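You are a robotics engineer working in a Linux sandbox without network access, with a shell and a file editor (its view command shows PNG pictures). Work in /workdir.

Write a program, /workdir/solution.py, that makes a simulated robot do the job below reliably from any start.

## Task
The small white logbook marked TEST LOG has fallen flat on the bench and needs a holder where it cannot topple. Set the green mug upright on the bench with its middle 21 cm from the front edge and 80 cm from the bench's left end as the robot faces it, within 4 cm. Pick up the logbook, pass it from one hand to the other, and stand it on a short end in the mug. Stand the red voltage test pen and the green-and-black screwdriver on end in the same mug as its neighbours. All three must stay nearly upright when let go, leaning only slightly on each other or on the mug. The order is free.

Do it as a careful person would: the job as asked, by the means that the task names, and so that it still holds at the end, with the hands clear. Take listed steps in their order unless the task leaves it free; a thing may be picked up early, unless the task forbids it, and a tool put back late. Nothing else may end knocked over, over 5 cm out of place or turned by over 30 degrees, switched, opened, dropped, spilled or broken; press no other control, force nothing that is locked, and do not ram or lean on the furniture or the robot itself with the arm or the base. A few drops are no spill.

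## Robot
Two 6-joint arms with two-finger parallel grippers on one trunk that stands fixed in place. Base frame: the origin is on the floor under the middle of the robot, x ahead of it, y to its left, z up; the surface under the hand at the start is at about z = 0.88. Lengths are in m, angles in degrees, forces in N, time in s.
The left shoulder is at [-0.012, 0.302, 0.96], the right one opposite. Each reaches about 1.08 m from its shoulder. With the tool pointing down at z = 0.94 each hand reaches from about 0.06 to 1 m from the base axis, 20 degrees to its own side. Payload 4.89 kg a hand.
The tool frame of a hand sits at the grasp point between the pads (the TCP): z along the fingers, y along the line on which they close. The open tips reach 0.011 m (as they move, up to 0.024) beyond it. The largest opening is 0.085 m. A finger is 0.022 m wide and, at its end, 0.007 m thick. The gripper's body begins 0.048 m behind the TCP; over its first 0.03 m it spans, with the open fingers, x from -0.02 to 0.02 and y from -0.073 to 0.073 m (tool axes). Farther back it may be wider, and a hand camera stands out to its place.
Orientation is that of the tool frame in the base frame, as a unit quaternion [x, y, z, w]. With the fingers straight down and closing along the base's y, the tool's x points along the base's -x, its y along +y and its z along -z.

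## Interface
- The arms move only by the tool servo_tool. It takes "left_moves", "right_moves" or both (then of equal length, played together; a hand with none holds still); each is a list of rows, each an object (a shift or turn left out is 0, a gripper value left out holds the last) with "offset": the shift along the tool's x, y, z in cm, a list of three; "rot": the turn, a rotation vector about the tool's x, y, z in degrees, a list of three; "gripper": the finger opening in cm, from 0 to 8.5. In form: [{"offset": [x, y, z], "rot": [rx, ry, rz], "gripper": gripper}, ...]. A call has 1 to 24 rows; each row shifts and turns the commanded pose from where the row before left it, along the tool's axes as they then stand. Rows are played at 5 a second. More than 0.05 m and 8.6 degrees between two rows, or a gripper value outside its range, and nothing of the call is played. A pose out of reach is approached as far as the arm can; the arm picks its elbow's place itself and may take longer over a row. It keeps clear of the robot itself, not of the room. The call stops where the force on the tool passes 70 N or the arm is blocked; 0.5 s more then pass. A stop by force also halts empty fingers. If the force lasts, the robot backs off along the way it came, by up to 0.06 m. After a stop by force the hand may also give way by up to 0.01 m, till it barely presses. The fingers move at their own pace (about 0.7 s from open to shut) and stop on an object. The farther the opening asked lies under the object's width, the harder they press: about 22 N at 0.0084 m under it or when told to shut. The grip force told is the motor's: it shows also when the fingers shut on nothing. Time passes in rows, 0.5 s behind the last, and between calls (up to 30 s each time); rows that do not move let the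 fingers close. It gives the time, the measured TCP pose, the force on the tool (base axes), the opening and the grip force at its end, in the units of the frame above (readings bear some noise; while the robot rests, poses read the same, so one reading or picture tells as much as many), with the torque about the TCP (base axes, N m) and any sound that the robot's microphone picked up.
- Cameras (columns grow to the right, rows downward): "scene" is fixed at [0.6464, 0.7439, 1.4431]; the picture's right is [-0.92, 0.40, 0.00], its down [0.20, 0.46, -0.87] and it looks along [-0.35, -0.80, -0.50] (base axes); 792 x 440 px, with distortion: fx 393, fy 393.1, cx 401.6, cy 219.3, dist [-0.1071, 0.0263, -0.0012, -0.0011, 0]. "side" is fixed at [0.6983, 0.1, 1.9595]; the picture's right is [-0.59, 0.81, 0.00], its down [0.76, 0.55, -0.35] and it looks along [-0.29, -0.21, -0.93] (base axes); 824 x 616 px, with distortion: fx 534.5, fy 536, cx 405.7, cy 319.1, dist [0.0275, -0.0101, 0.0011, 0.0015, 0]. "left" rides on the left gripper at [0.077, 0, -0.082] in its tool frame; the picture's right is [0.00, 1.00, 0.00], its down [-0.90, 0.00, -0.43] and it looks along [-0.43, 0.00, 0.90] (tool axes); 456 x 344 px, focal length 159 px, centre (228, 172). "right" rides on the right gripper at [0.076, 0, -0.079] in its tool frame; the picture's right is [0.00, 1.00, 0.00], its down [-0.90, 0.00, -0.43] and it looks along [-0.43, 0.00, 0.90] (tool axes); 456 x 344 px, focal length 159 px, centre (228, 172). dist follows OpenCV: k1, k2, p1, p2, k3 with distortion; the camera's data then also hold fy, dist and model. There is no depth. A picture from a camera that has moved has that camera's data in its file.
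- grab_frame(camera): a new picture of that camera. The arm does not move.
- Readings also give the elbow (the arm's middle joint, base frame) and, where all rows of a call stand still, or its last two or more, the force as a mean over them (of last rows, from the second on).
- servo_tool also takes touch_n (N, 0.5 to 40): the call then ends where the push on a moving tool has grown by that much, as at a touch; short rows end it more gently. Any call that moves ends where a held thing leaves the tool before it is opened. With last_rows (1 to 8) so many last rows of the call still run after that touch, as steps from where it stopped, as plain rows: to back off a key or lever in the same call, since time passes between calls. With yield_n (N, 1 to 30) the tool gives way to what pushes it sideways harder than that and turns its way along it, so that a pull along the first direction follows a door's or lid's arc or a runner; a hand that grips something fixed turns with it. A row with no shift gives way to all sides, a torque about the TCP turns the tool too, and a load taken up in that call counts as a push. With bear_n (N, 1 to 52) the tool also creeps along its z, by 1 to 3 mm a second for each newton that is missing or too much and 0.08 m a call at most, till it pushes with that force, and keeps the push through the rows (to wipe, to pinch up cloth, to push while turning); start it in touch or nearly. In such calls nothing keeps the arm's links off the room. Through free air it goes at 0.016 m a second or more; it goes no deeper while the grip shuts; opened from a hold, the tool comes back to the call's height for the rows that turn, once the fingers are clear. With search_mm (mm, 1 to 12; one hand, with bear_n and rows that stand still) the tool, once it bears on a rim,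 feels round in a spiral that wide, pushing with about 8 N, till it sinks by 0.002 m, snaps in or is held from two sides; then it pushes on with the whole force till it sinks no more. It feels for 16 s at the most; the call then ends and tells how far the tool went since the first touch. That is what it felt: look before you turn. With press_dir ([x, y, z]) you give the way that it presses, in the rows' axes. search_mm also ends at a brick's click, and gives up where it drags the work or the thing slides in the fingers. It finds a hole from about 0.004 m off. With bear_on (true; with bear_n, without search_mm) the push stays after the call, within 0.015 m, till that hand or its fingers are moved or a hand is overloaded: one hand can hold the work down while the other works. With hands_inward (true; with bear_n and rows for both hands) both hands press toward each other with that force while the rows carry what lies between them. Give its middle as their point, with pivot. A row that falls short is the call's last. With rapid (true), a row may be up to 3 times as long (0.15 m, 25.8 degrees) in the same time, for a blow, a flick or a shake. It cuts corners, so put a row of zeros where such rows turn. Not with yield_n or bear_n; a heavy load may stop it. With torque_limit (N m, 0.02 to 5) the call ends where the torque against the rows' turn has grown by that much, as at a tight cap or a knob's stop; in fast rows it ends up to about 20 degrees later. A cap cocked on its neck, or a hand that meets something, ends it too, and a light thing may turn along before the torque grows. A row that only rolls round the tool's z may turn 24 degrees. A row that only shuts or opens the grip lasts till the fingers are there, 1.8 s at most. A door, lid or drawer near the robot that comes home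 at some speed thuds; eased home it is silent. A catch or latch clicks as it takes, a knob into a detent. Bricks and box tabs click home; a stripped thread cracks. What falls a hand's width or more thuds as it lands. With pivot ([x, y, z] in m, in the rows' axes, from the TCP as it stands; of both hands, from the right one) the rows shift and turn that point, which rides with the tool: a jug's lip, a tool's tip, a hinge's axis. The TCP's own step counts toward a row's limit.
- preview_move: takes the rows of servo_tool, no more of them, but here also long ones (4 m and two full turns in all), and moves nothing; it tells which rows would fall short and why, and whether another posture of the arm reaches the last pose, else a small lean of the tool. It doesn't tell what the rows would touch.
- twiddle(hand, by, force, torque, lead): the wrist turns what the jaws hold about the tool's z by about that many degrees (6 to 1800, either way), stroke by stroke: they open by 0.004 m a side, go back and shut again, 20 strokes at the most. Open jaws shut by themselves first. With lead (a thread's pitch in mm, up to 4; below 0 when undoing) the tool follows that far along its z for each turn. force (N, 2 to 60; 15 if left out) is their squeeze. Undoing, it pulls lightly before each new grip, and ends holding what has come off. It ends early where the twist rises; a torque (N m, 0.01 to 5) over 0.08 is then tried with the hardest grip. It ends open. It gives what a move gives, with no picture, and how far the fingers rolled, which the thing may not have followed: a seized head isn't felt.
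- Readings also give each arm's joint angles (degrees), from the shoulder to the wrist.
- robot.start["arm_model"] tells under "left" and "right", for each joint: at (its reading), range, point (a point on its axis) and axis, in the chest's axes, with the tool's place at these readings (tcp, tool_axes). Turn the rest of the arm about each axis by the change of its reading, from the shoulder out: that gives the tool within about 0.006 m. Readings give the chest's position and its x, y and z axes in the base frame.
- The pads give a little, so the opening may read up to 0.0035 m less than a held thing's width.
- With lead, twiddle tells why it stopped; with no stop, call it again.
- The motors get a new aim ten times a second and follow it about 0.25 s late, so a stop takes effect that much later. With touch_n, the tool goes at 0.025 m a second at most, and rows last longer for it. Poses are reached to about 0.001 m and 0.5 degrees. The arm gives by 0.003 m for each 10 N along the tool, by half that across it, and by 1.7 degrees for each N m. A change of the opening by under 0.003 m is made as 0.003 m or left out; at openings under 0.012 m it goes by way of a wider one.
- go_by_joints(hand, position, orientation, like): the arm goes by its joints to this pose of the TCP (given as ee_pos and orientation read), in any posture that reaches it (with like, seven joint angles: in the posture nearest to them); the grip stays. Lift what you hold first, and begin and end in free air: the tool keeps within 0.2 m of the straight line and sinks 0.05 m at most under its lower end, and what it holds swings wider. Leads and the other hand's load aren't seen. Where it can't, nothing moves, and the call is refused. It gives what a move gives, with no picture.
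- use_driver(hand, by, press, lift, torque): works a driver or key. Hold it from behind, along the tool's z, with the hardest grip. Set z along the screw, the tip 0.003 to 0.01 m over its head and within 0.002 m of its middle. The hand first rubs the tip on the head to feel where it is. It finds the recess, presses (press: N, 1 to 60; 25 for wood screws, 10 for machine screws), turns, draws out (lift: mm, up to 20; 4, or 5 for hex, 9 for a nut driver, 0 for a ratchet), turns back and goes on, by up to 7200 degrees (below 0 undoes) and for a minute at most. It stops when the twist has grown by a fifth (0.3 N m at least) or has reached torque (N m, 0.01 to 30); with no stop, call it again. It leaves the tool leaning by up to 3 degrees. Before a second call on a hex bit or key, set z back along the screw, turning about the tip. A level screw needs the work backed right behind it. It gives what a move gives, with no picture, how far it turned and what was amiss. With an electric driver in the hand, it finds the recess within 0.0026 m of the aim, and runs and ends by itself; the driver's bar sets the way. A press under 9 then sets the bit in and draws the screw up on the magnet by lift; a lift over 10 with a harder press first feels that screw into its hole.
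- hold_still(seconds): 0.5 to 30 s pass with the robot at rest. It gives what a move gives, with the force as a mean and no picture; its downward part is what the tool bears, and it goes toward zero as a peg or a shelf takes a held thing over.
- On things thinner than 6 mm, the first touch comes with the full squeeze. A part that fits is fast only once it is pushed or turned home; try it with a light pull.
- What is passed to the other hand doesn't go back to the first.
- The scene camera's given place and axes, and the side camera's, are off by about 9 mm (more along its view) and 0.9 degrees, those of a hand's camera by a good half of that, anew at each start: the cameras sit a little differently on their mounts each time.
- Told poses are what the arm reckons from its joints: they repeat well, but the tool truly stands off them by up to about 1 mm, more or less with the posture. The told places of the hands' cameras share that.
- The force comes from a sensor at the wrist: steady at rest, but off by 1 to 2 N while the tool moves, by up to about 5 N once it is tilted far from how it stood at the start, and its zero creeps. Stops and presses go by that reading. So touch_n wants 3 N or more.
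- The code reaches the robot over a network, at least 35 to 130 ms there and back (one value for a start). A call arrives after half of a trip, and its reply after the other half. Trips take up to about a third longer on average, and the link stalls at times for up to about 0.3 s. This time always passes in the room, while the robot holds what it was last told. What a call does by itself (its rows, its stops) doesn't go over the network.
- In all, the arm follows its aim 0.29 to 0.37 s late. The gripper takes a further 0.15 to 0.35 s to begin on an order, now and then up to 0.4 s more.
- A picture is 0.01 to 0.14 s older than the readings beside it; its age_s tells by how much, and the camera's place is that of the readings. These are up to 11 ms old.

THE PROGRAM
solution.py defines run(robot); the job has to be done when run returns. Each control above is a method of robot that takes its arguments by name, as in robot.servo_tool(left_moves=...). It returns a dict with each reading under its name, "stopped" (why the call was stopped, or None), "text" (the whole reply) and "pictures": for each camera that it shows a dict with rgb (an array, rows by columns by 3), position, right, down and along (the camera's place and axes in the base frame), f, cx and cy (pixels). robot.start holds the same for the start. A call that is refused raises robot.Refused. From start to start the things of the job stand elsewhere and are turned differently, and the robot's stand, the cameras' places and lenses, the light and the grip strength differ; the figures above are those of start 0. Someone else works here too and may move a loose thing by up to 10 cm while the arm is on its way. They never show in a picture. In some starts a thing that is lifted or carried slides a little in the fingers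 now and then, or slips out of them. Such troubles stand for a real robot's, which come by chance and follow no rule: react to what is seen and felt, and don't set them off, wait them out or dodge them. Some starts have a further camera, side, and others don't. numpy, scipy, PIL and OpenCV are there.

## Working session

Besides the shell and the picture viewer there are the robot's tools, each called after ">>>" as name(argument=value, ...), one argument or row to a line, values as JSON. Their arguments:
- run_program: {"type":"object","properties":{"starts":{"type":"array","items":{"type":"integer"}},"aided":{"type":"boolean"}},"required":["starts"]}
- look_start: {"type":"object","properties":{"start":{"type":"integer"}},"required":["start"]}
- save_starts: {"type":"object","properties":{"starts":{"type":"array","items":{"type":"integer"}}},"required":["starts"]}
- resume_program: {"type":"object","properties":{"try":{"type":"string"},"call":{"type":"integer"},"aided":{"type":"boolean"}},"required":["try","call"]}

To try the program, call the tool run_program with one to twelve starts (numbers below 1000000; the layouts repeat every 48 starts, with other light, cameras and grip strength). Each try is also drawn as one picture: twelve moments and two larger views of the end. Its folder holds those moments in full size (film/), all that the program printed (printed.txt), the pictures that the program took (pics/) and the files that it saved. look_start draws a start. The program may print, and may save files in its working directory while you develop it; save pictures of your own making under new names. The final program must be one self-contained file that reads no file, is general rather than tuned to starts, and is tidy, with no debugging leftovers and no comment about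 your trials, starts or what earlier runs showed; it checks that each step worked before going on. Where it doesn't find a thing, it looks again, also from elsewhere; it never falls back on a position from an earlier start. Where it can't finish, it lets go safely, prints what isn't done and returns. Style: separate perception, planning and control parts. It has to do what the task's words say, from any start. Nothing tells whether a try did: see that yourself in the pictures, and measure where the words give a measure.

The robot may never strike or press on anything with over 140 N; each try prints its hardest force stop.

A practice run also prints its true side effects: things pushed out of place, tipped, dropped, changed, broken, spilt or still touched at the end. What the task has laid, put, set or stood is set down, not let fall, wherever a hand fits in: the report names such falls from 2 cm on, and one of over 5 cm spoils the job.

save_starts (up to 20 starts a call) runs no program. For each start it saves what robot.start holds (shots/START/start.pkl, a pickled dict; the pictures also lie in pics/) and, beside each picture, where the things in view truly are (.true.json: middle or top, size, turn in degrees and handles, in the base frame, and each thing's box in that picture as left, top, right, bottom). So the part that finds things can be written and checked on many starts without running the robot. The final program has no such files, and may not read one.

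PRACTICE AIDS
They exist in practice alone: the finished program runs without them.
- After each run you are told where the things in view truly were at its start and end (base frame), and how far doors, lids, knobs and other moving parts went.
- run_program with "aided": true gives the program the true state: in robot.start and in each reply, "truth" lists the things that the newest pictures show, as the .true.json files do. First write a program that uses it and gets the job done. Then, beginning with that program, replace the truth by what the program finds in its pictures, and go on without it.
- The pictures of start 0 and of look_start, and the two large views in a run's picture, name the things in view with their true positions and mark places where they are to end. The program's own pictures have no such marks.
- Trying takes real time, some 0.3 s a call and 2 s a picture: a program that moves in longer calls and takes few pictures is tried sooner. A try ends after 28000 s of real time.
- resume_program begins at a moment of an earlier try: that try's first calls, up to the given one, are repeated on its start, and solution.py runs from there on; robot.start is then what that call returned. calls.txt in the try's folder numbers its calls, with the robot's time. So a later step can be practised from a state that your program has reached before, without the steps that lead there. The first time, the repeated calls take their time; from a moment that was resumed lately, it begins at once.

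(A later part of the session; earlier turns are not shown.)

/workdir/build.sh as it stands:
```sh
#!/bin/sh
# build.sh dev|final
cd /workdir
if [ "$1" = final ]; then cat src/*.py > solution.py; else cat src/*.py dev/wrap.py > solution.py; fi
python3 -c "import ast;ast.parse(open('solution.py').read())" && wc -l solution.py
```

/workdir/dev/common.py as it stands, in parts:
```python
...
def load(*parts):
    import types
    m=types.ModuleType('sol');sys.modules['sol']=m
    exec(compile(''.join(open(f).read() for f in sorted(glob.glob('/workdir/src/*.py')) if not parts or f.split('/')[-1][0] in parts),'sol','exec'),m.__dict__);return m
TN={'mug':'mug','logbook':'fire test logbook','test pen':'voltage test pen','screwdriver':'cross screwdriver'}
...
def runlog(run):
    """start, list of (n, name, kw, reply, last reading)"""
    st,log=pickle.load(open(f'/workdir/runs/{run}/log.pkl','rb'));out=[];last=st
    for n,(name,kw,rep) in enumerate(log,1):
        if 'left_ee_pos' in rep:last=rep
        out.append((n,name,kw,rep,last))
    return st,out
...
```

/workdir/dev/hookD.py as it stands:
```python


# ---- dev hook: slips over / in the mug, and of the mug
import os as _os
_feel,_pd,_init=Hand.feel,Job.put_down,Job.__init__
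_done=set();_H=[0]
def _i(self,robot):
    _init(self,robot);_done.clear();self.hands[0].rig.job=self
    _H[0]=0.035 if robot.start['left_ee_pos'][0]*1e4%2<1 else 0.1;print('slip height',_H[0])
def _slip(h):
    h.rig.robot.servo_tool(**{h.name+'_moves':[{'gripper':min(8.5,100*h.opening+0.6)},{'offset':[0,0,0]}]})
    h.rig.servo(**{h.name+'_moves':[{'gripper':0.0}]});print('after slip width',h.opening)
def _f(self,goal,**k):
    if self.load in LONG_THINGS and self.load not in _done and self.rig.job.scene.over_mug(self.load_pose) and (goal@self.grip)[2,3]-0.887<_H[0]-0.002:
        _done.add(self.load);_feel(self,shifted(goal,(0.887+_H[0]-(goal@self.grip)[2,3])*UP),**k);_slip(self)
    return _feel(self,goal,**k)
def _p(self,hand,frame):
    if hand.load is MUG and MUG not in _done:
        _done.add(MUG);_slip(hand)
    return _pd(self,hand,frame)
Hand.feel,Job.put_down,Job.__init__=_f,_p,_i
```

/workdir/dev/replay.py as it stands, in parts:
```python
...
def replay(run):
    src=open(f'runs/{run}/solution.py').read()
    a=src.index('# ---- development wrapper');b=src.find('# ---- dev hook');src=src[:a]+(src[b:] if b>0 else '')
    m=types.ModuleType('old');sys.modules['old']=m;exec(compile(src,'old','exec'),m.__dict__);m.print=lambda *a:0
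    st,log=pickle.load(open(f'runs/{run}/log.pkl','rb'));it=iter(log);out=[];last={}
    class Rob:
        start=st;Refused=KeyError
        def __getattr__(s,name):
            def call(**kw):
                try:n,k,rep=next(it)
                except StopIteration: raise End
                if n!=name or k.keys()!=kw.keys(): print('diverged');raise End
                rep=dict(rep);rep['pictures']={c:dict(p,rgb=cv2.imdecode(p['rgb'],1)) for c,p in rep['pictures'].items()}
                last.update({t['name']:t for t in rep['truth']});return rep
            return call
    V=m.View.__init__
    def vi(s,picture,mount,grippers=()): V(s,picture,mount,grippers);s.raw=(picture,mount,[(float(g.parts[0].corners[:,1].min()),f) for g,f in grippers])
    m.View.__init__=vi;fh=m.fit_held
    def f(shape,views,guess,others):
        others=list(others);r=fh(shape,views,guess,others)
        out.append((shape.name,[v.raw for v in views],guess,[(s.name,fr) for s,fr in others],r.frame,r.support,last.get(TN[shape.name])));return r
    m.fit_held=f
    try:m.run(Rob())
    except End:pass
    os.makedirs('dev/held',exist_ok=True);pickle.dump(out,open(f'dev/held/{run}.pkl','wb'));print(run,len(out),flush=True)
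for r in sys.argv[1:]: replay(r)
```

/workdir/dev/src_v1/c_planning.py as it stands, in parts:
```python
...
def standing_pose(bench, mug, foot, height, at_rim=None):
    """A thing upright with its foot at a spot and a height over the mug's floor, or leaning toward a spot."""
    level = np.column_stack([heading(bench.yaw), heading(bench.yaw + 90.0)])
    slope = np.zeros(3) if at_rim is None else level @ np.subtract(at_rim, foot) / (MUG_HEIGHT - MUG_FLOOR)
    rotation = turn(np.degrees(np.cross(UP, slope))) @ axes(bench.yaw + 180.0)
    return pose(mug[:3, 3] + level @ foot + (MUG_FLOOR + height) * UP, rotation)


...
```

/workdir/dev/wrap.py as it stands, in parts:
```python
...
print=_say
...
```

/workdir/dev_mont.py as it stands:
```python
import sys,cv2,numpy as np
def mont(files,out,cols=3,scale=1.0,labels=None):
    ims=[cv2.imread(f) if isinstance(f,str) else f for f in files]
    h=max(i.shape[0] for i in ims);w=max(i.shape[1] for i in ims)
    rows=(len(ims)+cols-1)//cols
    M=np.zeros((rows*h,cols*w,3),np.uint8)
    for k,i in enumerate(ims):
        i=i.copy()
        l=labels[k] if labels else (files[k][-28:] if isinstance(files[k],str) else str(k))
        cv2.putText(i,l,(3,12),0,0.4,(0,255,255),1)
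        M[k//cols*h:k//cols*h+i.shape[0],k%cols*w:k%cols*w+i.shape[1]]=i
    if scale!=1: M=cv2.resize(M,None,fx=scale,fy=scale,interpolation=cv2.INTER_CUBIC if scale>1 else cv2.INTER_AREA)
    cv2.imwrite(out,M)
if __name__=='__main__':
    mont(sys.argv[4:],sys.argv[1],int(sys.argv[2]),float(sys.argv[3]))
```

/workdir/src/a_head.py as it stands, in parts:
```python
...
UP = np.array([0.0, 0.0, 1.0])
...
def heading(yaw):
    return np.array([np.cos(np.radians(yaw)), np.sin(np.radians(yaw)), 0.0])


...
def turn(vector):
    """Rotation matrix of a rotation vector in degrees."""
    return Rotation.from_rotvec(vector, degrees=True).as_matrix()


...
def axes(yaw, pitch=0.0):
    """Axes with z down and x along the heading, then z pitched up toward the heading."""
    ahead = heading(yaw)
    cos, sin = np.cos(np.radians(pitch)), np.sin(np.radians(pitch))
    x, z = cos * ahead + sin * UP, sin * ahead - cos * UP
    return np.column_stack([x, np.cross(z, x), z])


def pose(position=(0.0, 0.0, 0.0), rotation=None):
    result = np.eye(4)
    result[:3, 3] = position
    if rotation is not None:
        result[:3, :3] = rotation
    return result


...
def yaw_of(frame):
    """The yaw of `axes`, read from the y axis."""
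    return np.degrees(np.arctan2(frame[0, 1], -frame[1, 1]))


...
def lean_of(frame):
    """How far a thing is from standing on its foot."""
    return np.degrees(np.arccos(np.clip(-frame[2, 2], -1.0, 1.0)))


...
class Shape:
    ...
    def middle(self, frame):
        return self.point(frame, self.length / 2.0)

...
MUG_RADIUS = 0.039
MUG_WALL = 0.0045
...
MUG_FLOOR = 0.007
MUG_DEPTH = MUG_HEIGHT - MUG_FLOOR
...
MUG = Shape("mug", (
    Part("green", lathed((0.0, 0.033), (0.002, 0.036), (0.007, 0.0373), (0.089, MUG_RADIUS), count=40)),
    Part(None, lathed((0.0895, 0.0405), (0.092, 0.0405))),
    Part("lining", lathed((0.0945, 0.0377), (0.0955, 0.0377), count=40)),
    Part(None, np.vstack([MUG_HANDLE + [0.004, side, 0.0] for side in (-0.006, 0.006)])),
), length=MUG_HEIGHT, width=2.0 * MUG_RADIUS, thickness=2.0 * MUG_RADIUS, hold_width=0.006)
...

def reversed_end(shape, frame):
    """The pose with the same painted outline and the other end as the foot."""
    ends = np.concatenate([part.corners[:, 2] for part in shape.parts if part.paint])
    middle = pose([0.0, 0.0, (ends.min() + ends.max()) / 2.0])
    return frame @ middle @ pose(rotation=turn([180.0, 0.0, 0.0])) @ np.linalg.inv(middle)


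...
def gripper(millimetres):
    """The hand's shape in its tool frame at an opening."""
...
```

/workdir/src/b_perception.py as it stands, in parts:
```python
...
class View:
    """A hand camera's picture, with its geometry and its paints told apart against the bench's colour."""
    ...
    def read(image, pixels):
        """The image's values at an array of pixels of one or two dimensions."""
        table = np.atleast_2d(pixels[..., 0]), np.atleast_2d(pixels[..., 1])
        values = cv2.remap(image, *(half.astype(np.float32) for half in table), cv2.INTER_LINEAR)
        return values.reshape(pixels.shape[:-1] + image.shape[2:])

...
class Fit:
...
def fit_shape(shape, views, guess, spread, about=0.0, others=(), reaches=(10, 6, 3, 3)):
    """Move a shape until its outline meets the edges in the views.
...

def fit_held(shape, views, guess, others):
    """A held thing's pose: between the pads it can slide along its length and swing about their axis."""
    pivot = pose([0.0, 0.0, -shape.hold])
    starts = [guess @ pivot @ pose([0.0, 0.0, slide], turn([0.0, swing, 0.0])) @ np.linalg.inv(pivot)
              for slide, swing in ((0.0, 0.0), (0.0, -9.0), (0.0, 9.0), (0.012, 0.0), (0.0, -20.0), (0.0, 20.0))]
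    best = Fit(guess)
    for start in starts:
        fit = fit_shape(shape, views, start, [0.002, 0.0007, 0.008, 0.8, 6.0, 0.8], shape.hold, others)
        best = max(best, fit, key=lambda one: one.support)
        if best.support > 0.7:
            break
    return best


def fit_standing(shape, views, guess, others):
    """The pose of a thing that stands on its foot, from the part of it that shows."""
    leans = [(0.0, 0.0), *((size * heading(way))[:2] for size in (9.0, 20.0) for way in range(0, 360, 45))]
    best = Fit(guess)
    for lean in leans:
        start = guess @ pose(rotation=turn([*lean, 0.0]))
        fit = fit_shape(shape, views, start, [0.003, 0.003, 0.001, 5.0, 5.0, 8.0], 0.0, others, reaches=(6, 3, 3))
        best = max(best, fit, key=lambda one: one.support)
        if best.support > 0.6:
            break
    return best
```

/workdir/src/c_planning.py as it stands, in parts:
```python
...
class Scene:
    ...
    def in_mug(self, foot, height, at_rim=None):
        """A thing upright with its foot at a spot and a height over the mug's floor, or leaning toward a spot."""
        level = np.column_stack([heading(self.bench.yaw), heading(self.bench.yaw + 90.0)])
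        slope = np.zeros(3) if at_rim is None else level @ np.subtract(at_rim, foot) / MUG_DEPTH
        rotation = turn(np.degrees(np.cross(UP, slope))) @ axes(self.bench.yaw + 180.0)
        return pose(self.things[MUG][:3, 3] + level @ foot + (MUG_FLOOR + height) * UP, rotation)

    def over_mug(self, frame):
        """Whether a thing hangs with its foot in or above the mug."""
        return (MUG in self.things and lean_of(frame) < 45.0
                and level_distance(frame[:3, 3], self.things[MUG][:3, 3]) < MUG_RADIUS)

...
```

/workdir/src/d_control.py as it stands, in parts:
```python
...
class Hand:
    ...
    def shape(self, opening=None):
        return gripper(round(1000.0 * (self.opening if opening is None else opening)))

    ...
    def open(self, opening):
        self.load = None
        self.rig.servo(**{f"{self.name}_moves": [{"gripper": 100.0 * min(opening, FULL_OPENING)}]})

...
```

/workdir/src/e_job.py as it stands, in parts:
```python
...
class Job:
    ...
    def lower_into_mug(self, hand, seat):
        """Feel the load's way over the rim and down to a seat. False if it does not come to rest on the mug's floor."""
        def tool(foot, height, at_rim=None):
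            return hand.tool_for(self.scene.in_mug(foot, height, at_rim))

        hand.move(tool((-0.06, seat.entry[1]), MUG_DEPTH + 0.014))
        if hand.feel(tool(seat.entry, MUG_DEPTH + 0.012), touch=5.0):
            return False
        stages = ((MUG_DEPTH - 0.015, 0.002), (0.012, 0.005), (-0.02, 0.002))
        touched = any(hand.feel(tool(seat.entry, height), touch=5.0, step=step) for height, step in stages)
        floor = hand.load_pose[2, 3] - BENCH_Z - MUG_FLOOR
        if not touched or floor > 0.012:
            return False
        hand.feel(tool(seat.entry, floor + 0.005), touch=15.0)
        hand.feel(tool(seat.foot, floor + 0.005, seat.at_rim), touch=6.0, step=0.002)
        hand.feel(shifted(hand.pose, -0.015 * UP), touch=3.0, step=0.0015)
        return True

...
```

```bash
cd /workdir; cat > dev/t_held.py <<'EOF'
from common import *
S=load();SH={s.name:s for s in S.THINGS}
recs=[]
for f in sorted(glob.glob('dev/held/*.pkl')):
    for name,raw,guess,others,frame,sup,t in pickle.load(open(f,'rb')):
        if sup<0.6: continue
        views=[S.View(p,m,[(S.gripper(round(abs(g)*2000) if abs(g)<.02 and 0 else 0),fr) for g,fr in gs]) for p,m,gs in raw]
        for v,(p,m,gs) in zip(views,raw):
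            v.grippers=[(min((S.gripper(mm) for mm in range(0,86)),key=lambda G:abs(G.parts[0].corners[:,1].min()-g)),fr) for g,fr in gs]
        recs.append((f[9:-4],SH[name],views,guess,[(SH[n],fr) for n,fr in others],frame,sup))
for s in map(float,sys.argv[1:]):
    bad=[];t0=time.time();E=[]
    for run,sh,views,guess,others,frame,sup in recs:
        r=S.fit_held(sh,views,guess@S.pose([0,0,-s]),others);e=np.linalg.norm(r.frame[:3,3]-frame[:3,3])*1e3;E.append(e)
        if e>3 or r.support<.45: bad.append(f"{run[4:]}/{sh.name[:3]}{'U' if S.lean_of(frame)<45 else 'L'} e{e:.0f} s{r.support:.2f}/{sup:.2f}")
    print('slide',s,'n',len(recs),'median',np.median(E).round(1),'cpu',round((time.time()-t0)/len(recs),2),'bad',len(bad),bad[:14],flush=True)
EOF
timeout 560 python3 dev/t_held.py 0 0.008 0.016 0.025
```

```text
slide 0.0 n 67 median 0.0 cpu 0.06 bad 0 []
slide 0.008 n 67 median 0.1 cpu 0.06 bad 0 []
slide 0.016 n 67 median 0.2 cpu 0.09 bad 12 ['start13/tesU e19 s0.72/0.95', 'start15/tesU e18 s0.71/0.95', 'start16/tesU e19 s0.71/0.93', 'start20/tesU e17 s0.72/0.96', 'start25/tesU e19 s0.74/0.94', 'start25/tesU e18 s0.73/0.95', 'start26/tesU e18 s0.72/0.97', 'start26/tesU e18 s0.73/0.96', 'start28/tesU e18 s0.72/0.96', 'start28/tesU e17 s0.72/0.97', 'start29/tesU e18 s0.73/0.95', 'start29/tesU e9 s0.77/0.97']
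slide 0.025 n 67 median 0.2 cpu 0.14 bad 23 ['start13/tesU e19 s0.72/0.95', 'start15/tesU e19 s0.70/0.95', 'start16/logL e4 s0.84/0.95', 'start16/logU e4 s0.57/0.67', 'start16/tesU e19 s0.71/0.93', 'start17/tesU e18 s0.68/0.92', 'start20/logU e12 s0.49/0.71', 'start20/tesU e18 s0.71/0.96', 'start22/tesU e10 s0.69/0.88', 'start25/logU e25 s0.51/0.71', 'start25/tesU e20 s0.73/0.94', 'start25/tesU e18 s0.73/0.95', 'start26/tesU e19 s0.71/0.97', 'start26/tesU e19 s0.73/0.96']
```

```bash
cd /workdir; python3 - <<'EOF'
p='src/b_perception.py';s=open(p).read()
old=s[s.index("def fit_held"):s.index("def fit_standing")]
s=s.replace(old,'''def fit_held(shape, views, guess, others):
    """A held thing's pose: between the pads it can slide along its length and swing about their axis."""
    pivot = pose([0.0, 0.0, -shape.hold])
    slides, swings = (0.0, 0.012, 0.024, 0.036), (-9.0, 9.0, -20.0, 20.0)
    changes = [pose([0.0, 0.0, slide]) for slide in slides] + [pose(rotation=turn([0.0, one, 0.0])) for one in swings]
    best = Fit(guess)
    for change in changes:
        start = guess @ pivot @ change @ np.linalg.inv(pivot)
        fit = fit_shape(shape, views, start, [0.002, 0.0007, 0.008, 0.8, 6.0, 0.8], shape.hold, others)
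        if fit.support > best.support + 0.03:
            best = fit
    return best


''')
open(p,'w').write(s)
EOF
timeout 570 python3 dev/t_held.py 0 0.016 0.025 0.035
```

```text
slide 0.0 n 67 median 0.0 cpu 0.33 bad 0 []
slide 0.016 n 67 median 0.1 cpu 0.33 bad 0 []
slide 0.025 n 67 median 0.1 cpu 0.31 bad 0 []
slide 0.035 n 67 median 0.1 cpu 0.33 bad 0 []
```

```bash
cd /workdir; sed -i 's/hand.move(tool((-0.06, seat.entry\[1\]), MUG_DEPTH + 0.014))/hand.move(tool((-0.06, seat.entry[1]), MUG_DEPTH + 0.022))/; s/if hand.feel(tool(seat.entry, MUG_DEPTH + 0.012), touch=5.0)/if hand.feel(tool(seat.entry, MUG_DEPTH + 0.02), touch=5.0)/' src/e_job.py; grep -n "MUG_DEPTH" src/e_job.py; timeout 200 python3 dev/fake.py 0 3; ./build.sh dev; cat dev/hookD.py >> solution.py
```

```text
244:        hand.move(tool((-0.06, seat.entry[1]), MUG_DEPTH + 0.022))
245:        if hand.feel(tool(seat.entry, MUG_DEPTH + 0.02), touch=5.0):
247:        stages = ((MUG_DEPTH - 0.015, 0.002), (0.012, 0.005), (-0.02, 0.002))
260:        if hand.feel(shifted(hand.pose, (MUG_DEPTH + 0.025) * along / along[2]), touch=15.0):
268:            self.travel(hand, hand.tool_for(scene.in_mug((-0.07, seat.entry[1]), MUG_DEPTH + 0.025)))
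0 calls 118 rows 1096 cpu 2.5 scr:r0 mug:r90 log:l45 tes:l32 scr:r45
1 calls 109 rows 1067 cpu 1.8 mug:r90 log:l45 tes:l32 scr:l45
2 calls 119 rows 1128 cpu 2.6 scr:r0 mug:r90 log:l45 tes:l32 scr:r45
1839 solution.py
```

>>> run_program(
  starts=[27,29,32,33],
  aided=true,
)

```text
start 27: the program ran to its end; ended at 521 s after 242 calls; force stops 0; side effects: none; picture: runs/015_start27/film.png
truly, at the start (base frame, m): mug middle [0.557, -0.358, 0.927], turned 31.0 degrees; repair bench top top [0.78, -0.05, 0.88], turned -90.0 degrees; fire test logbook middle [0.551, 0.324, 0.886], turned -102.0 degrees; voltage test pen middle [0.579, 0.204, 0.888], turned 161.0 degrees; cross screwdriver middle [0.524, -0.149, 0.895], turned 159.0 degrees; voltage test pen switch middle [0.626, 0.187, 0.899], turned to -20.0 degrees (shut -20.0, open 20.0)
truly, at the end (base frame, m): mug middle [0.628, 0.055, 0.927], turned 32.0 degrees; repair bench top top [0.78, -0.05, 0.88], turned -90.0 degrees; fire test logbook middle [0.623, 0.046, 0.957], turned 0.0 degrees; voltage test pen middle [0.607, 0.066, 0.955], turned -108.0 degrees; cross screwdriver middle [0.598, 0.036, 0.988], turned -179.0 degrees; penlight cell middle [0.55, 0.61, 0.886], turned 170.0 degrees; remote battery bay spring contact middle [0.566, 0.68, 0.908], slid to -0.0 (shut 0.0, open 0.008); guest room remote middle [0.59, 0.68, 0.892], turned -90.0 degrees
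truly, parts that move: voltage test pen switch turns from -20 (shut) to 20 (open) degrees: -20 at the start, -20 to -19.3 on the way, -19.8 at the end; remote battery bay spring contact slides from 0 (shut) to 8 (open) mm: -0 at the start, -0 to -0 on the way, -0 at the end; guest room remote power key slides from 0 (shut) to 3 (open) mm: -0 at the start, -0 to -0 on the way, -0 at the end; guest room smoke alarm test key slides from 0 (shut) to 3 (open) mm: -0 at the start, -0 to -0 on the way, -0 at the end; remote tester switch turns from -20 (shut) to 20 (open) degrees: -20 at the start, -20 to -20 on the way, -20 at the end; smoke alarm battery bay spring contact slides from 0 (shut) to 6 (open) mm: -0 at the start, -0 to -0 on the way, -0 at the end; guest room hair dryer reset key slides from 0 (shut) to 3 (open) mm: -0 at the start, -0 to -0 on the way, -0 at the end; fuse tester switch turns from -20 (shut) to 20 (open) degrees: -20 at the start, -20 to -20 on the way, -20 at the end
slip height 0.035
after slip width 0.006
Setback: the logbook has slipped out of the fingers.
Setback: the logbook has slipped out of the fingers.
Setback: the test pen has slipped out of the fingers.
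after slip width 0.006
calls 242 time 521.0

start 29: the program ran to its end; ended at 615 s after 293 calls; force stops 0; side effects: none; picture: runs/015_start29/film.png
truly, at the start (base frame, m): mug middle [0.553, -0.123, 0.927], turned 175.0 degrees; repair bench top top [0.73, -0.05, 0.88], turned -90.0 degrees; fire test logbook middle [0.499, 0.351, 0.886], turned 2.0 degrees; voltage test pen middle [0.666, 0.286, 0.888], turned 126.0 degrees; cross screwdriver middle [0.429, -0.138, 0.895], turned 102.0 degrees; cable lug middle [0.7, -0.164, 0.886], turned 99.0 degrees; voltage test pen switch middle [0.695, 0.246, 0.899], turned to -20.0 degrees (shut -20.0, open 20.0); cable lug middle [0.745, -0.152, 0.886], turned 92.0 degrees
truly, at the end (base frame, m): mug middle [0.561, 0.049, 0.927], turned -172.0 degrees; repair bench top top [0.73, -0.05, 0.88], turned -90.0 degrees; fire test logbook middle [0.59, 0.052, 0.957], turned -176.0 degrees; voltage test pen middle [0.573, 0.072, 0.955], turned -112.0 degrees; cross screwdriver middle [0.564, 0.039, 0.988], turned 179.0 degrees; penlight cell middle [0.5, 0.61, 0.886], turned 170.0 degrees; remote battery bay spring contact middle [0.516, 0.68, 0.908], slid to -0.0 (shut 0.0, open 0.008); guest room remote middle [0.54, 0.68, 0.892], turned -90.0 degrees; guest room smoke alarm test key middle [0.685, 0.55, 0.911], slid to -0.0 (shut 0.0, open 0.003); amber bulb middle [0.73, -0.53, 0.938], turned 90.0 degrees; dead battery tub middle [0.647, -0.665, 0.918], turned 90.0 degrees; daylight bulb middle [0.73, -0.61, 0.938], turned 90.0 degrees; smoke alarm battery bay spring contact middle [0.732, 0.525, 0.921], slid to -0.0 (shut 0.0, open 0.006)
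truly, parts that move: voltage test pen switch turns from -20 (shut) to 20 (open) degrees: -20 at the start, -20 to 20 on the way, 20 at the end; remote battery bay spring contact slides from 0 (shut) to 8 (open) mm: -0 at the start, -0 to -0 on the way, -0 at the end; guest room smoke alarm test key slides from 0 (shut) to 3 (open) mm: -0 at the start, -0 to -0 on the way, -0 at the end; smoke alarm battery bay spring contact slides from 0 (shut) to 6 (open) mm: -0 at the start, -0 to -0 on the way, -0 at the end; remote tester switch turns from -20 (shut) to 20 (open) degrees: -20 at the start, -20 to -20 on the way, -20 at the end; guest room remote power key slides from 0 (shut) to 3 (open) mm: -0 at the start, -0 to -0 on the way, -0 at the end; counting scale sample key slides from 0 (shut) to 3 (open) mm: -0 at the start, -0 to -0 on the way, -0 at the end; guest room hair dryer reset key slides from 0 (shut) to 3 (open) mm: -0 at the start, -0 to -0 on the way, -0 at the end
slip height 0.035
Setback: the mug has slipped out of the fingers.
after slip width 0.0601
Setback: the test pen has slipped out of the fingers.
Setback: the test pen could not be grasped in the mug.
Setback: the test pen could not be grasped in the mug.
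Setback: the test pen could not be grasped in the mug.
Setback: the test pen could not be grasped in the mug.
after slip width 0.0062
calls 293 time 614.6

start 32: the program ran to its end; ended at 578 s after 272 calls; force stops 0; side effects: none; picture: runs/015_start32/film.png
truly, at the start (base frame, m): mug middle [0.408, -0.399, 0.927], turned 122.0 degrees; repair bench top top [0.73, -0.1, 0.88], turned -90.0 degrees; fire test logbook middle [0.484, 0.332, 0.886], turned 140.0 degrees; voltage test pen middle [0.733, 0.302, 0.888], turned 117.0 degrees; cross screwdriver middle [0.609, -0.12, 0.895], turned -167.0 degrees; cable lug middle [0.7, -0.214, 0.886], turned 99.0 degrees; cartridge fuse middle [0.69, 0.105, 0.89], turned 78.0 degrees; cable lug middle [0.745, -0.202, 0.886], turned 92.0 degrees; cartridge fuse middle [0.7, 0.005, 0.89], turned 98.0 degrees; sleeved wire splice middle [0.725, -0.42, 0.883], turned 85.0 degrees; voltage test pen switch middle [0.755, 0.257, 0.899], turned to -20.0 degrees (shut -20.0, open 20.0); cable lug middle [0.79, -0.19, 0.886], turned 85.0 degrees; crimping lever middle [0.933, -0.224, 1.143], turned to -0.0 degrees (shut 0.0, open 75.0)
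truly, at the end (base frame, m): mug middle [0.554, 0.014, 0.927], turned 122.0 degrees; repair bench top top [0.73, -0.1, 0.88], turned -90.0 degrees; fire test logbook middle [0.572, -0.001, 0.957], turned 146.0 degrees; voltage test pen middle [0.555, 0.018, 0.955], turned -95.0 degrees; cross screwdriver middle [0.546, -0.01, 0.988], turned -179.0 degrees; penlight cell middle [0.5, 0.56, 0.886], turned 170.0 degrees; remote battery bay spring contact middle [0.516, 0.63, 0.908], slid to -0.0 (shut 0.0, open 0.008); guest room remote middle [0.54, 0.63, 0.892], turned -90.0 degrees; guest room remote power key middle [0.608, 0.63, 0.899], slid to -0.0 (shut 0.0, open 0.003); guest room smoke alarm test key middle [0.685, 0.5, 0.911], slid to -0.0 (shut 0.0, open 0.003); amber bulb middle [0.73, -0.58, 0.938], turned 90.0 degrees; sponge middle [0.46, 0.745, 0.896]; smoke alarm battery bay spring contact middle [0.732, 0.475, 0.921], slid to -0.0 (shut 0.0, open 0.006)
truly, parts that move: voltage test pen switch turns from -20 (shut) to 20 (open) degrees: -20 at the start, -20 to -19.2 on the way, -19.8 at the end; crimping lever turns from 0 (shut) to 75 (open) degrees: -0 at the start, -0 to -0 on the way, -0 at the end; remote battery bay spring contact slides from 0 (shut) to 8 (open) mm: -0 at the start, -0 to -0 on the way, -0 at the end; guest room remote power key slides from 0 (shut) to 3 (open) mm: -0 at the start, -0 to -0 on the way, -0 at the end; guest room smoke alarm test key slides from 0 (shut) to 3 (open) mm: -0 at the start, -0 to -0 on the way, -0 at the end; smoke alarm battery bay spring contact slides from 0 (shut) to 6 (open) mm: -0 at the start, -0 to -0 on the way, -0 at the end; remote tester switch turns from -20 (shut) to 20 (open)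 degrees: -20 at the start, -20 to -20 on the way, -20 at the end; guest room hair dryer reset key slides from 0 (shut) to 3 (open) mm: -0 at the start, -0 to -0 on the way, -0 at the end
slip height 0.035
after slip width 0.0064
Setback: the logbook could not be grasped.
after slip width 0.0602
Setback: the test pen has slipped out of the fingers.
after slip width 0.0064
calls 272 time 577.9

start 33: the program ran to its end; ended at 426 s after 206 calls; force stops 0; side effects: none; picture: runs/015_start33/film.png
truly, at the start (base frame, m): mug middle [0.499, -0.282, 0.927], turned 38.0 degrees; repair bench top top [0.78, -0.05, 0.88], turned -90.0 degrees; fire test logbook middle [0.517, 0.384, 0.886], turned -96.0 degrees; voltage test pen middle [0.665, 0.263, 0.888], turned 156.0 degrees; cross screwdriver middle [0.444, 0.034, 0.895], turned -110.0 degrees
truly, at the end (base frame, m): mug middle [0.627, 0.058, 0.927], turned 35.0 degrees; repair bench top top [0.78, -0.05, 0.88], turned -90.0 degrees; fire test logbook middle [0.622, 0.048, 0.957], turned 68.0 degrees; voltage test pen middle [0.606, 0.069, 0.955], turned -98.0 degrees; cross screwdriver middle [0.596, 0.031, 0.988], turned -130.0 degrees; penlight cell middle [0.55, 0.61, 0.886], turned 170.0 degrees; left hinge screw head middle [0.44, -0.755, 0.935], turned to 0.0 degrees (shut 0.0, open 360.0); remote battery bay spring contact middle [0.566, 0.68, 0.908], slid to -0.0 (shut 0.0, open 0.008); guest room remote middle [0.59, 0.68, 0.892], turned -90.0 degrees
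truly, parts that move: left hinge screw head turns from 0 (shut) to 360 (open) degrees: 0 at the start, 0 to 0 on the way, 0 at the end; remote battery bay spring contact slides from 0 (shut) to 8 (open) mm: -0 at the start, -0 to -0 on the way, -0 at the end; guest room smoke alarm test key slides from 0 (shut) to 3 (open) mm: -0 at the start, -0 to -0 on the way, -0 at the end; smoke alarm battery bay spring contact slides from 0 (shut) to 6 (open) mm: -0 at the start, -0 to -0 on the way, -0 at the end; guest room remote power key slides from 0 (shut) to 3 (open) mm: -0 at the start, -0 to -0 on the way, -0 at the end; counting scale sample key slides from 0 (shut) to 3 (open) mm: -0 at the start, -0 to -0 on the way, -0 at the end; remote tester switch turns from -20 (shut) to 20 (open) degrees: -20 at the start, -20 to -20 on the way, -20 at the end; voltage test pen switch turns from -20 (shut) to 20 (open) degrees: -20 at the start, -20 to -19.3 on the way, -19.8 at the end
slip height 0.035
after slip width 0.0061
after slip width 0.0601
Setback: the test pen has slipped out of the fingers.
after slip width 0.0063
calls 206 time 425.8
```

```bash
cd /workdir; awk '/test pen has slipped/{if(!f)f=NR} {a[NR]=$0} END{for(i=f-4;i<f+85;i++)print a[i]}' runs/015_start29/trace.txt | grep -v "grab_frame\|park\|views_from" | cut -c1-170; python3 - <<'EOF'
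import sys;sys.path.insert(0,'dev')
from common import *
L=runlog('015_start29');L=L[1] if isinstance(L,tuple) else L
prev=None
for n,name,kw,rep,last in L:
    for t in rep.get('truth',[]):
        if 'switch' in t['name']:
            v={k:t[k] for k in t if k in('turned_to','value','angle','joint','at','position')}
            if prev is None: print(t)
            prev=v
EOF
```

```text
143 t279 L feel<_f<lower_into_mug [0.53, 0.059, 1.084] w19.9 F[-2.1, -0.1, -0.4] 
144 t282 L feel<_f<lower_into_mug [0.53, 0.06, 1.044] w19.9 F[-2.1, 0.1, -0.4] 
145 t283 L _slip<_f<lower_into_mug [0.53, 0.06, 1.044] w26.5 F[-2.5, 0.0, 0.3] 
146 t285 L _slip<_f<lower_into_mug [0.53, 0.06, 1.044] w0.0 F[-2.3, -0.1, 0.2] 
   Setback: the test pen has slipped out of the fingers.
147 t287 L feel<_f<back_off [0.5, 0.06, 1.063] w0.0 F[-2.1, -0.2, -0.3] 
148 t289 L move<back_off<clear_hands [0.463, 0.06, 1.086] w0.0 F[-2.2, -0.3, -0.1] 
149 t291 R feel<_f<back_off [0.536, -0.116, 1.085] w83.9 F[-1.1, 0.7, 1.5] 
150 t293 R move<back_off<clear_hands [0.535, -0.147, 1.117] w83.9 F[-1.1, -0.2, 1.8] 
     measure_mug sup 0.84 err [-1.6, 0.5] true tilt 0 yaw 179.0 age 0
     fit_standing logbook sup 0.90 lean 2.3 err [0.3, -0.3, -0.9] true tilt 87 yaw -179.0 age 0 cpu 0.0
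     fit_standing test pen sup 0.57 lean 9.5 err [-2.5, 5.5, 6.3] true tilt 87 yaw 96.0 age 0 cpu 0.2
157 t309 L travel<take_out<stand [0.484, 0.031, 1.07] w34.3 F[-2.2, 0.3, 0.4] 
158 t313 L feel<_f<take_out [0.538, 0.04, 1.013] w33.9 F[-2.7, 0.9, 2.2] 
159 t315 L close_on<take_out<stand [0.539, 0.039, 1.012] w0.0 F[-2.4, 0.3, -0.1] 
160 t316 L open<close_on<take_out [0.539, 0.04, 1.012] w33.5 F[-2.3, 1.2, 0.1] 
   Setback: the test pen could not be grasped in the mug.
161 t319 L feel<_f<back_off [0.515, 0.036, 1.038] w33.9 F[-1.8, 0.2, -0.6] 
162 t320 L move<back_off<clear_hands [0.485, 0.03, 1.07] w33.9 F[-1.9, 0.1, -0.4] 
     measure_mug sup 0.85 err [-1.9, -0.6] true tilt 0 yaw -172.0 age 0
     fit_standing logbook sup 0.93 lean 2.7 err [0.6, -0.7, -0.9] true tilt 87 yaw -170.0 age 0 cpu 0.0
     fit_standing test pen sup 0.62 lean 13.2 err [-1.5, 1.5, 5.1] true tilt 87 yaw 105.0 age 0 cpu 0.0
168 t332 L travel<take_out<stand [0.493, 0.016, 1.072] w34.3 F[-2.0, 0.8, 0.2] 
169 t337 L feel<_f<take_out [0.547, 0.029, 1.012] w34.7 F[-3.0, -0.4, 0.9] stopped in row 19 (left hand): the force on the tool changed by as much as was asked; the comma
   Setback: the test pen could not be grasped in the mug.
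170 t339 L feel<_f<back_off [0.524, 0.023, 1.039] w34.3 F[-2.0, 0.1, -0.5] 
171 t341 L move<back_off<clear_hands [0.496, 0.017, 1.073] w34.3 F[-1.9, 0.2, -0.1] 
     measure_mug sup 0.80 err [-1.7, 0.0] true tilt 0 yaw -161.0 age 0
     fit_standing logbook sup 0.96 lean 3.7 err [-0.6, -0.8, -1.0] true tilt 87 yaw -159.0 age 0 cpu 0.0
     fit_standing test pen sup 0.50 lean 6.9 err [-1.6, 13.1, 6.4] true tilt 87 yaw 116.0 age 0 cpu 0.3
177 t353 L travel<take_out<stand [0.503, 0.042, 1.076] w33.9 F[-1.5, 0.3, 0.1] 
178 t358 L feel<_f<take_out [0.553, 0.046, 1.015] w33.9 F[-3.2, -0.7, 1.2] 
179 t359 L close_on<take_out<stand [0.553, 0.046, 1.014] w0.0 F[-2.0, -0.1, 0.1] 
180 t360 L open<close_on<take_out [0.553, 0.046, 1.014] w33.9 F[-2.7, 0.6, 0.0] 
   Setback: the test pen could not be grasped in the mug.
181 t363 L feel<_f<back_off [0.531, 0.044, 1.042] w33.9 F[-1.8, -0.1, -0.6] 
182 t365 L move<back_off<clear_hands [0.503, 0.044, 1.076] w33.9 F[-1.5, -0.2, -0.3] 
     measure_mug sup 0.83 err [-1.6, 0.1] true tilt 0 yaw -172.0 age 0
     fit_standing logbook sup 0.90 lean 3.4 err [-0.6, 0.1, -0.7] true tilt 87 yaw -169.0 age 0 cpu 0.0
     fit_standing test pen sup 0.67 lean 14.5 err [-1.1, 0.7, 4.3] true tilt 87 yaw 106.0 age 0 cpu 0.1
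188 t376 L travel<take_out<stand [0.505, 0.015, 1.072] w33.9 F[-2.1, 0.9, -0.2] 
189 t380 L feel<_f<take_out [0.548, 0.027, 1.019] w34.3 F[-1.7, 0.6, -0.4] stopped in row 17 (left hand): the force on the tool changed by as much as was asked; the comma
   Setback: the test pen could not be grasped in the mug.
190 t383 L feel<_f<back_off [0.527, 0.02, 1.046] w34.3 F[-1.7, 0.3, -0.3] 
191 t384 L move<back_off<clear_hands [0.498, 0.013, 1.08] w34.3 F[-1.7, 0.3, -0.3] 
     measure_mug sup 0.86 err [-1.6, 0.2] true tilt 0 yaw -166.0 age 0
     fit_standing logbook sup 0.95 lean 3.4 err [-0.3, -1.0, -0.6] true tilt 87 yaw -163.0 age 0 cpu 0.0
     fit_standing test pen sup 0.55 lean 22.4 err [1.5, -6.4, 1.4] true tilt 87 yaw 113.0 age 0 cpu 0.3
197 t397 L travel<take_out<stand [0.517, -0.012, 1.066] w33.9 F[-2.5, 1.2, 0.5] 
198 t401 L feel<_f<take_out [0.564, 0.011, 1.005] w33.9 F[-3.0, 0.3, 0.8] 
199 t403 L close_on<take_out<stand [0.564, 0.011, 1.006] w22.6 F[-3.4, -0.3, 3.5] 
200 t408 L feel<_f<lift_out [0.581, -0.027, 1.106] w20.3 F[-2.3, 0.9, -0.5] 
201 t410 L feel<_f<lift_out [0.582, -0.032, 1.12] w20.3 F[-2.3, 1.0, -0.6] 
202 t411 L move<lift_out<take_out [0.512, -0.032, 1.12] w20.3 F[-2.2, 1.1, -0.1] 
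203 t413 L travel<stand_in_mug<stand [0.484, 0.058, 1.127] w20.3 F[-1.8, -0.5, -0.8] 
204 t418 R travel<watch_mug<stand_in_mug [0.547, -0.092, 1.06] w83.9 F[-0.9, 0.2, 1.9] 
     fit_held test pen sup 0.96 lean 4.4 change [5.8, 3.1, 4.7] [-1.2, 4.1, 0.0] err [0.5, -0.1, -0.4] true tilt 85 yaw 158.0 age 0 cpu 0.3
     measure_mug sup 0.81 err [-1.7, -1.1] true tilt 0 yaw -162.0 age 0
207 t419 L move<lower_into_mug<stand_in_mug [0.492, 0.056, 1.128] w20.3 F[-2.5, -0.1, -0.8] 
208 t423 L feel<_f<lower_into_mug [0.543, 0.055, 1.125] w20.3 F[-2.6, -0.2, -0.8] 
209 t427 L feel<_f<lower_into_mug [0.543, 0.055, 1.091] w20.3 F[-2.1, -0.4, -0.4] 
{'name': 'voltage test pen switch', 'centre': [0.695, 0.246, 0.899], 'handles': [[0.696, 0.245, 0.904]], 'moves': 'turns', 'axis': [-0.8, -0.59, 0.0], 'pivot': [0.694, 0.248, 0.893], 'now': -20.0, 'shut_open': [-20.0, 20.0]}
```

```bash
cd /workdir; grep -n "grab_frame" runs/015_start29/trace.txt | sed -n '/^.*:15[0-9] /,/^.*:19[0-9] /p' | cut -c1-80 | head -12; python3 - <<'EOF'
import sys;sys.path.insert(0,'dev')
from common import *
L=runlog('015_start29');L=L[1] if isinstance(L,tuple) else L
ims=[]
for n,name,kw,rep,last in L:
    if name=='grab_frame' and 150<n<180:
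        p=list(rep['pictures'].values())[0];im=cv2.imdecode(p['rgb'],1)[...,::-1] if p['rgb'].ndim<3 else p['rgb'][...,::-1]
        t=[t for t in rep['truth'] if t['name']=='mug'][0];b=t.get('box') or t.get('boxes')
        print(n,[(t['name'][:8],t['centre'],t.get('tilt'),t.get('yaw')) for t in rep['truth'] if 'pen' in t['name']])
        ray=np.array(t['centre'])+[0,0,.04]-p['position'];c=np.array([ray@p['right'],ray@p['down']])/(ray@p['along'])*p['f']+[p['cx'],p['cy']]
        x,y=c.astype(int);ims.append(cv2.resize(np.ascontiguousarray(im[max(y-55,0):y+55,max(x-55,0):x+55]),(420,420),interpolation=cv2.INTER_CUBIC))
mont(ims,'v/a.png',3)
EOF
```

```text
187:154 grab_frame {'camera': 'left'} look<views_from<inspect
189:156 grab_frame {'camera': 'left'} look<views_from<inspect
202:165 grab_frame {'camera': 'left'} look<views_from<inspect
204:167 grab_frame {'camera': 'left'} look<views_from<inspect
215:174 grab_frame {'camera': 'left'} look<views_from<inspect
217:176 grab_frame {'camera': 'left'} look<views_from<inspect
230:185 grab_frame {'camera': 'left'} look<views_from<inspect
232:187 grab_frame {'camera': 'left'} look<views_from<inspect
243:194 grab_frame {'camera': 'left'} look<views_from<inspect
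154 [('voltage ', [0.558, 0.044, 0.947], 87, 96.0), ('voltage ', [0.55, 0.018, 0.99], None, None)]
156 [('voltage ', [0.558, 0.044, 0.947], 87, 96.0), ('voltage ', [0.55, 0.018, 0.99], None, None)]
165 [('voltage ', [0.561, 0.04, 0.947], 87, 105.0), ('voltage ', [0.557, 0.013, 0.99], None, None)]
167 [('voltage ', [0.561, 0.04, 0.947], 87, 105.0), ('voltage ', [0.557, 0.013, 0.99], None, None)]
174 [('voltage ', [0.567, 0.036, 0.947], 87, 116.0), ('voltage ', [0.567, 0.011, 0.986], None, None)]
176 [('voltage ', [0.567, 0.036, 0.947], 87, 116.0), ('voltage ', [0.567, 0.011, 0.986], None, None)]
```

View /workdir/v/a.png

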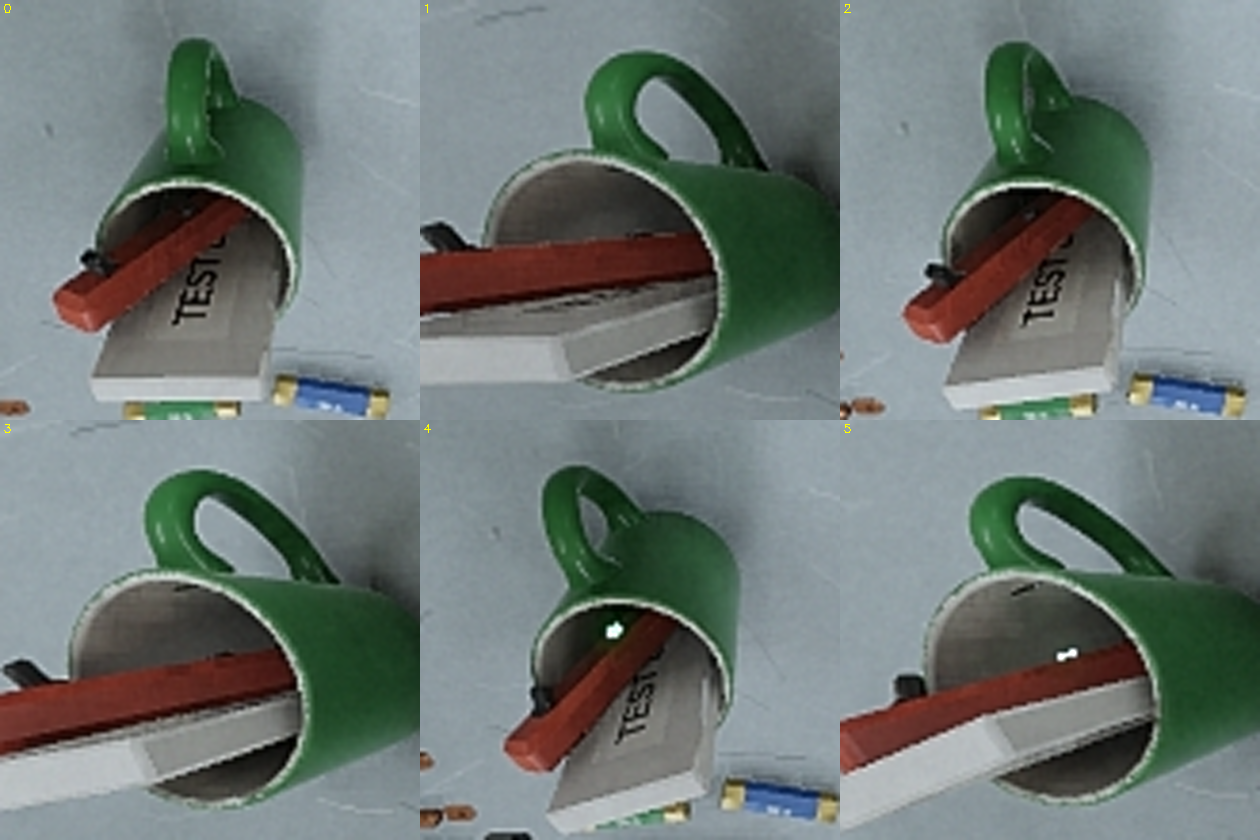

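```bash
cd /workdir; python3 - <<'EOF'
s=open('dev/replay.py').read()
s=s.replace("    m.fit_held=f\n","""    m.fit_held=f;fs=m.fit_standing;out2=[]
    def g(shape,views,guess,others):
        others=list(others);r=fs(shape,views,guess,others)
        out2.append((shape.name,[v.raw for v in views],guess,[(s.name,fr) for s,fr in others],r.frame,r.support,dict(last)));return r
    m.fit_standing=g
""").replace("    os.makedirs('dev/held'","    os.makedirs('dev/standing',exist_ok=True);pickle.dump(out2,open(f'dev/standing/{run}.pkl','wb'))\n    os.makedirs('dev/held'")
open('dev/replay.py','w').write(s)
EOF
(timeout 570 python3 dev/replay.py 015_start{27,29} 014_start2{5,6} 010_start{13,14,15,16,21} 009_start{0,3} & timeout 570 python3 dev/replay.py 015_start{32,33} 014_start{28,29,32} 010_start{17,18,20,22,24} 009_start9; wait) | tr '\n' ' '
cat > dev/t_stand.py <<'EOF'
from common import *
S=load();SH={s.name:s for s in S.THINGS}
def records():
  for f in sorted(glob.glob('dev/standing/*.pkl')):
    for name,raw,guess,others,frame,sup,T in pickle.load(open(f,'rb')):
        views=[S.View(p,m,[(min((S.gripper(mm) for mm in range(0,86)),key=lambda G:abs(G.parts[0].corners[:,1].min()-g)),fr) for g,fr in gs]) for p,m,gs in raw]
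        yield f[13:-4],SH[name],views,guess,[(SH[n],fr) for n,fr in others],frame,sup,T
if __name__=='__main__':
    out={}
    for run,sh,views,guess,others,frame,sup,T in records():
        t0=time.time()
        r=S.fit_standing(sh,views,guess,others) if len(sys.argv)>1 else S.Fit(frame,sup)
        e=np.linalg.norm(sh.middle(r.frame)-T[TN[sh.name]]['centre'])*1e3
        out.setdefault(sh.name,[]).append((e,r.support,S.lean_of(r.frame),time.time()-t0,run,T['mug']['tilt']))
    for n,L in out.items():
        A=np.array([l[:4] for l in L]);print(n,len(L),'err pct',np.percentile(A[:,0],[50,90]),'sup pct',np.percentile(A[:,1],[0,10,50]),'lean',np.percentile(A[:,2],[50,90]),'cpu',A[:,3].mean().round(2))
        print('   ',[f"{l[4]} e{l[0]:.0f} s{l[1]:.2f} l{l[2]:.0f}{'T' if l[5]>10 else ''}" for l in L if l[0]>4 or l[2]>10 or l[1]<.55])
EOF
```

```text
015_start27 7 015_start32 8 015_start33 7 015_start29 8 014_start28 7 014_start25 7 014_start26 7 010_start13 4 010_start14 4 014_start29 7 010_start15 4 010_start16 4 014_start32 8 010_start21 4 010_start17 4 009_start0 4 009_start3 4 010_start18 4 010_start20 4 010_start22 4 010_start24 4 009_start9 4 
```

```bash
cd /workdir; timeout 500 python3 dev/t_stand.py
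```

```text
logbook 93 err pct [1.15 1.88] sup pct [0.72 0.83 0.9 ] lean [0.51 1.4 ] cpu 0.0
    ['014_start29 e3 s0.95 l10', '015_start27 e3 s0.79 l11']
test pen 62 err pct [1.77 3.26] sup pct [0.5  0.63 0.9 ] lean [ 5.52 10.51] cpu 0.0
    ['015_start27 e2 s0.94 l11', '015_start29 e9 s0.57 l10', '015_start29 e6 s0.62 l13', '015_start29 e15 s0.50 l7', '015_start29 e5 s0.67 l15', '015_start29 e7 s0.55 l22', '015_start29 e3 s0.95 l13', '015_start32 e3 s0.91 l15', '015_start33 e1 s0.97 l11']
screwdriver 23 err pct [3.59 4.49] sup pct [0.8  0.87 0.93] lean [0.88 4.66] cpu 0.0
    ['009_start9 e4 s1.00 l4', '010_start15 e4 s0.94 l0', '010_start17 e5 s1.00 l0', '010_start24 e4 s0.97 l0', '014_start25 e4 s0.93 l1', '014_start26 e5 s0.93 l1', '014_start26 e4 s1.00 l0', '014_start28 e5 s0.90 l1', '014_start28 e4 s0.87 l1', '015_start29 e4 s0.93 l1']
```

```bash
cd /workdir; python3 - <<'EOF'
p='src/b_perception.py';s=open(p).read()
old=s[s.index("def fit_standing"):]
s=s.replace(old,'''def fit_standing(shape, views, guess, others):
    """The pose of a thing in the mug, which is among the others: as guessed, or else fallen some way across it."""
    def fit_from(start):
        return fit_shape(shape, views, start, [0.003, 0.003, 0.001, 5.0, 5.0, 8.0], 0.0, others, reaches=(6, 3, 3))

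    expected = fit_from(guess)
    if expected.support > 0.8:
        return expected
    floor = dict(others)[MUG][:3, 3] + MUG_FLOOR * UP
    play = np.sqrt((MUG_RADIUS - MUG_WALL) ** 2 - (shape.width / 2.0) ** 2) - shape.thickness / 2.0
    spots = [floor + play * heading(way) for way in range(0, 360, 45)]
    fallen = max((fit_from(standing_pose(foot, at_rim, yaw_of(guess))) for foot in spots for at_rim in spots),
                 key=lambda fit: fit.support * (fit.seen > expected.seen / 2))
    return fallen if fallen.support > expected.support + 0.08 else expected
''')
open(p,'w').write(s)
p='src/a_head.py';s=open(p).read()
s=s.replace('''def reversed_end(shape, frame):''','''def standing_pose(foot, at_rim, yaw):
    """A thing with its foot at a place, leaning so that it passes over another at the height of the mug's rim."""
    slope = (at_rim - foot) * [1.0, 1.0, 0.0] / MUG_DEPTH
    return pose(foot, turn(np.degrees(np.cross(UP, slope))) @ axes(yaw))


def reversed_end(shape, frame):''')
open(p,'w').write(s)
p='src/c_planning.py';s=open(p).read()
old=s[s.index("        level = np.column_stack([heading(self.bench.yaw), heading(self.bench.yaw + 90.0)])"):s.index("    def over_mug")]
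s=s.replace(old,'''        level = np.column_stack([heading(self.bench.yaw), heading(self.bench.yaw + 90.0)])
        middle = self.things[MUG][:3, 3] + (MUG_FLOOR + height) * UP
        return standing_pose(middle + level @ foot, middle + level @ (at_rim or foot), self.bench.yaw + 180.0)

''')
open(p,'w').write(s)
EOF
timeout 550 python3 dev/t_stand.py new
```

```text
logbook 93 err pct [1.15 1.92] sup pct [0.77 0.84 0.9 ] lean [0.53 2.64] cpu 0.14
    ['010_start20 e6 s0.89 l6', '014_start29 e4 s0.96 l13', '015_start27 e4 s0.97 l13', '015_start29 e5 s0.86 l7']
test pen 62 err pct [1.96 5.52] sup pct [0.62 0.68 0.91] lean [ 5.29 15.33] cpu 0.29
    ['010_start18 e8 s0.79 l20', '010_start21 e5 s0.73 l2', '014_start25 e13 s0.86 l12', '014_start28 e8 s0.81 l15', '014_start32 e7 s0.93 l3', '015_start27 e4 s0.97 l12', '015_start29 e3 s0.95 l29', '015_start29 e5 s0.90 l27', '015_start29 e6 s0.74 l27', '015_start29 e4 s0.91 l29', '015_start29 e3 s0.86 l28', '015_start29 e6 s0.95 l11', '015_start29 e5 s0.85 l1', '015_start32 e6 s0.88 l14', '015_start33 e5 s0.95 l11']
screwdriver 23 err pct [3.59 4.49] sup pct [0.8  0.87 0.93] lean [0.88 4.66] cpu 0.05
    ['009_start9 e4 s1.00 l4', '010_start15 e4 s0.94 l0', '010_start17 e5 s1.00 l0', '010_start24 e4 s0.97 l0', '014_start25 e4 s0.93 l1', '014_start26 e5 s0.93 l1', '014_start26 e4 s1.00 l0', '014_start28 e5 s0.90 l1', '014_start28 e4 s0.87 l1', '015_start29 e4 s0.93 l1']
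```

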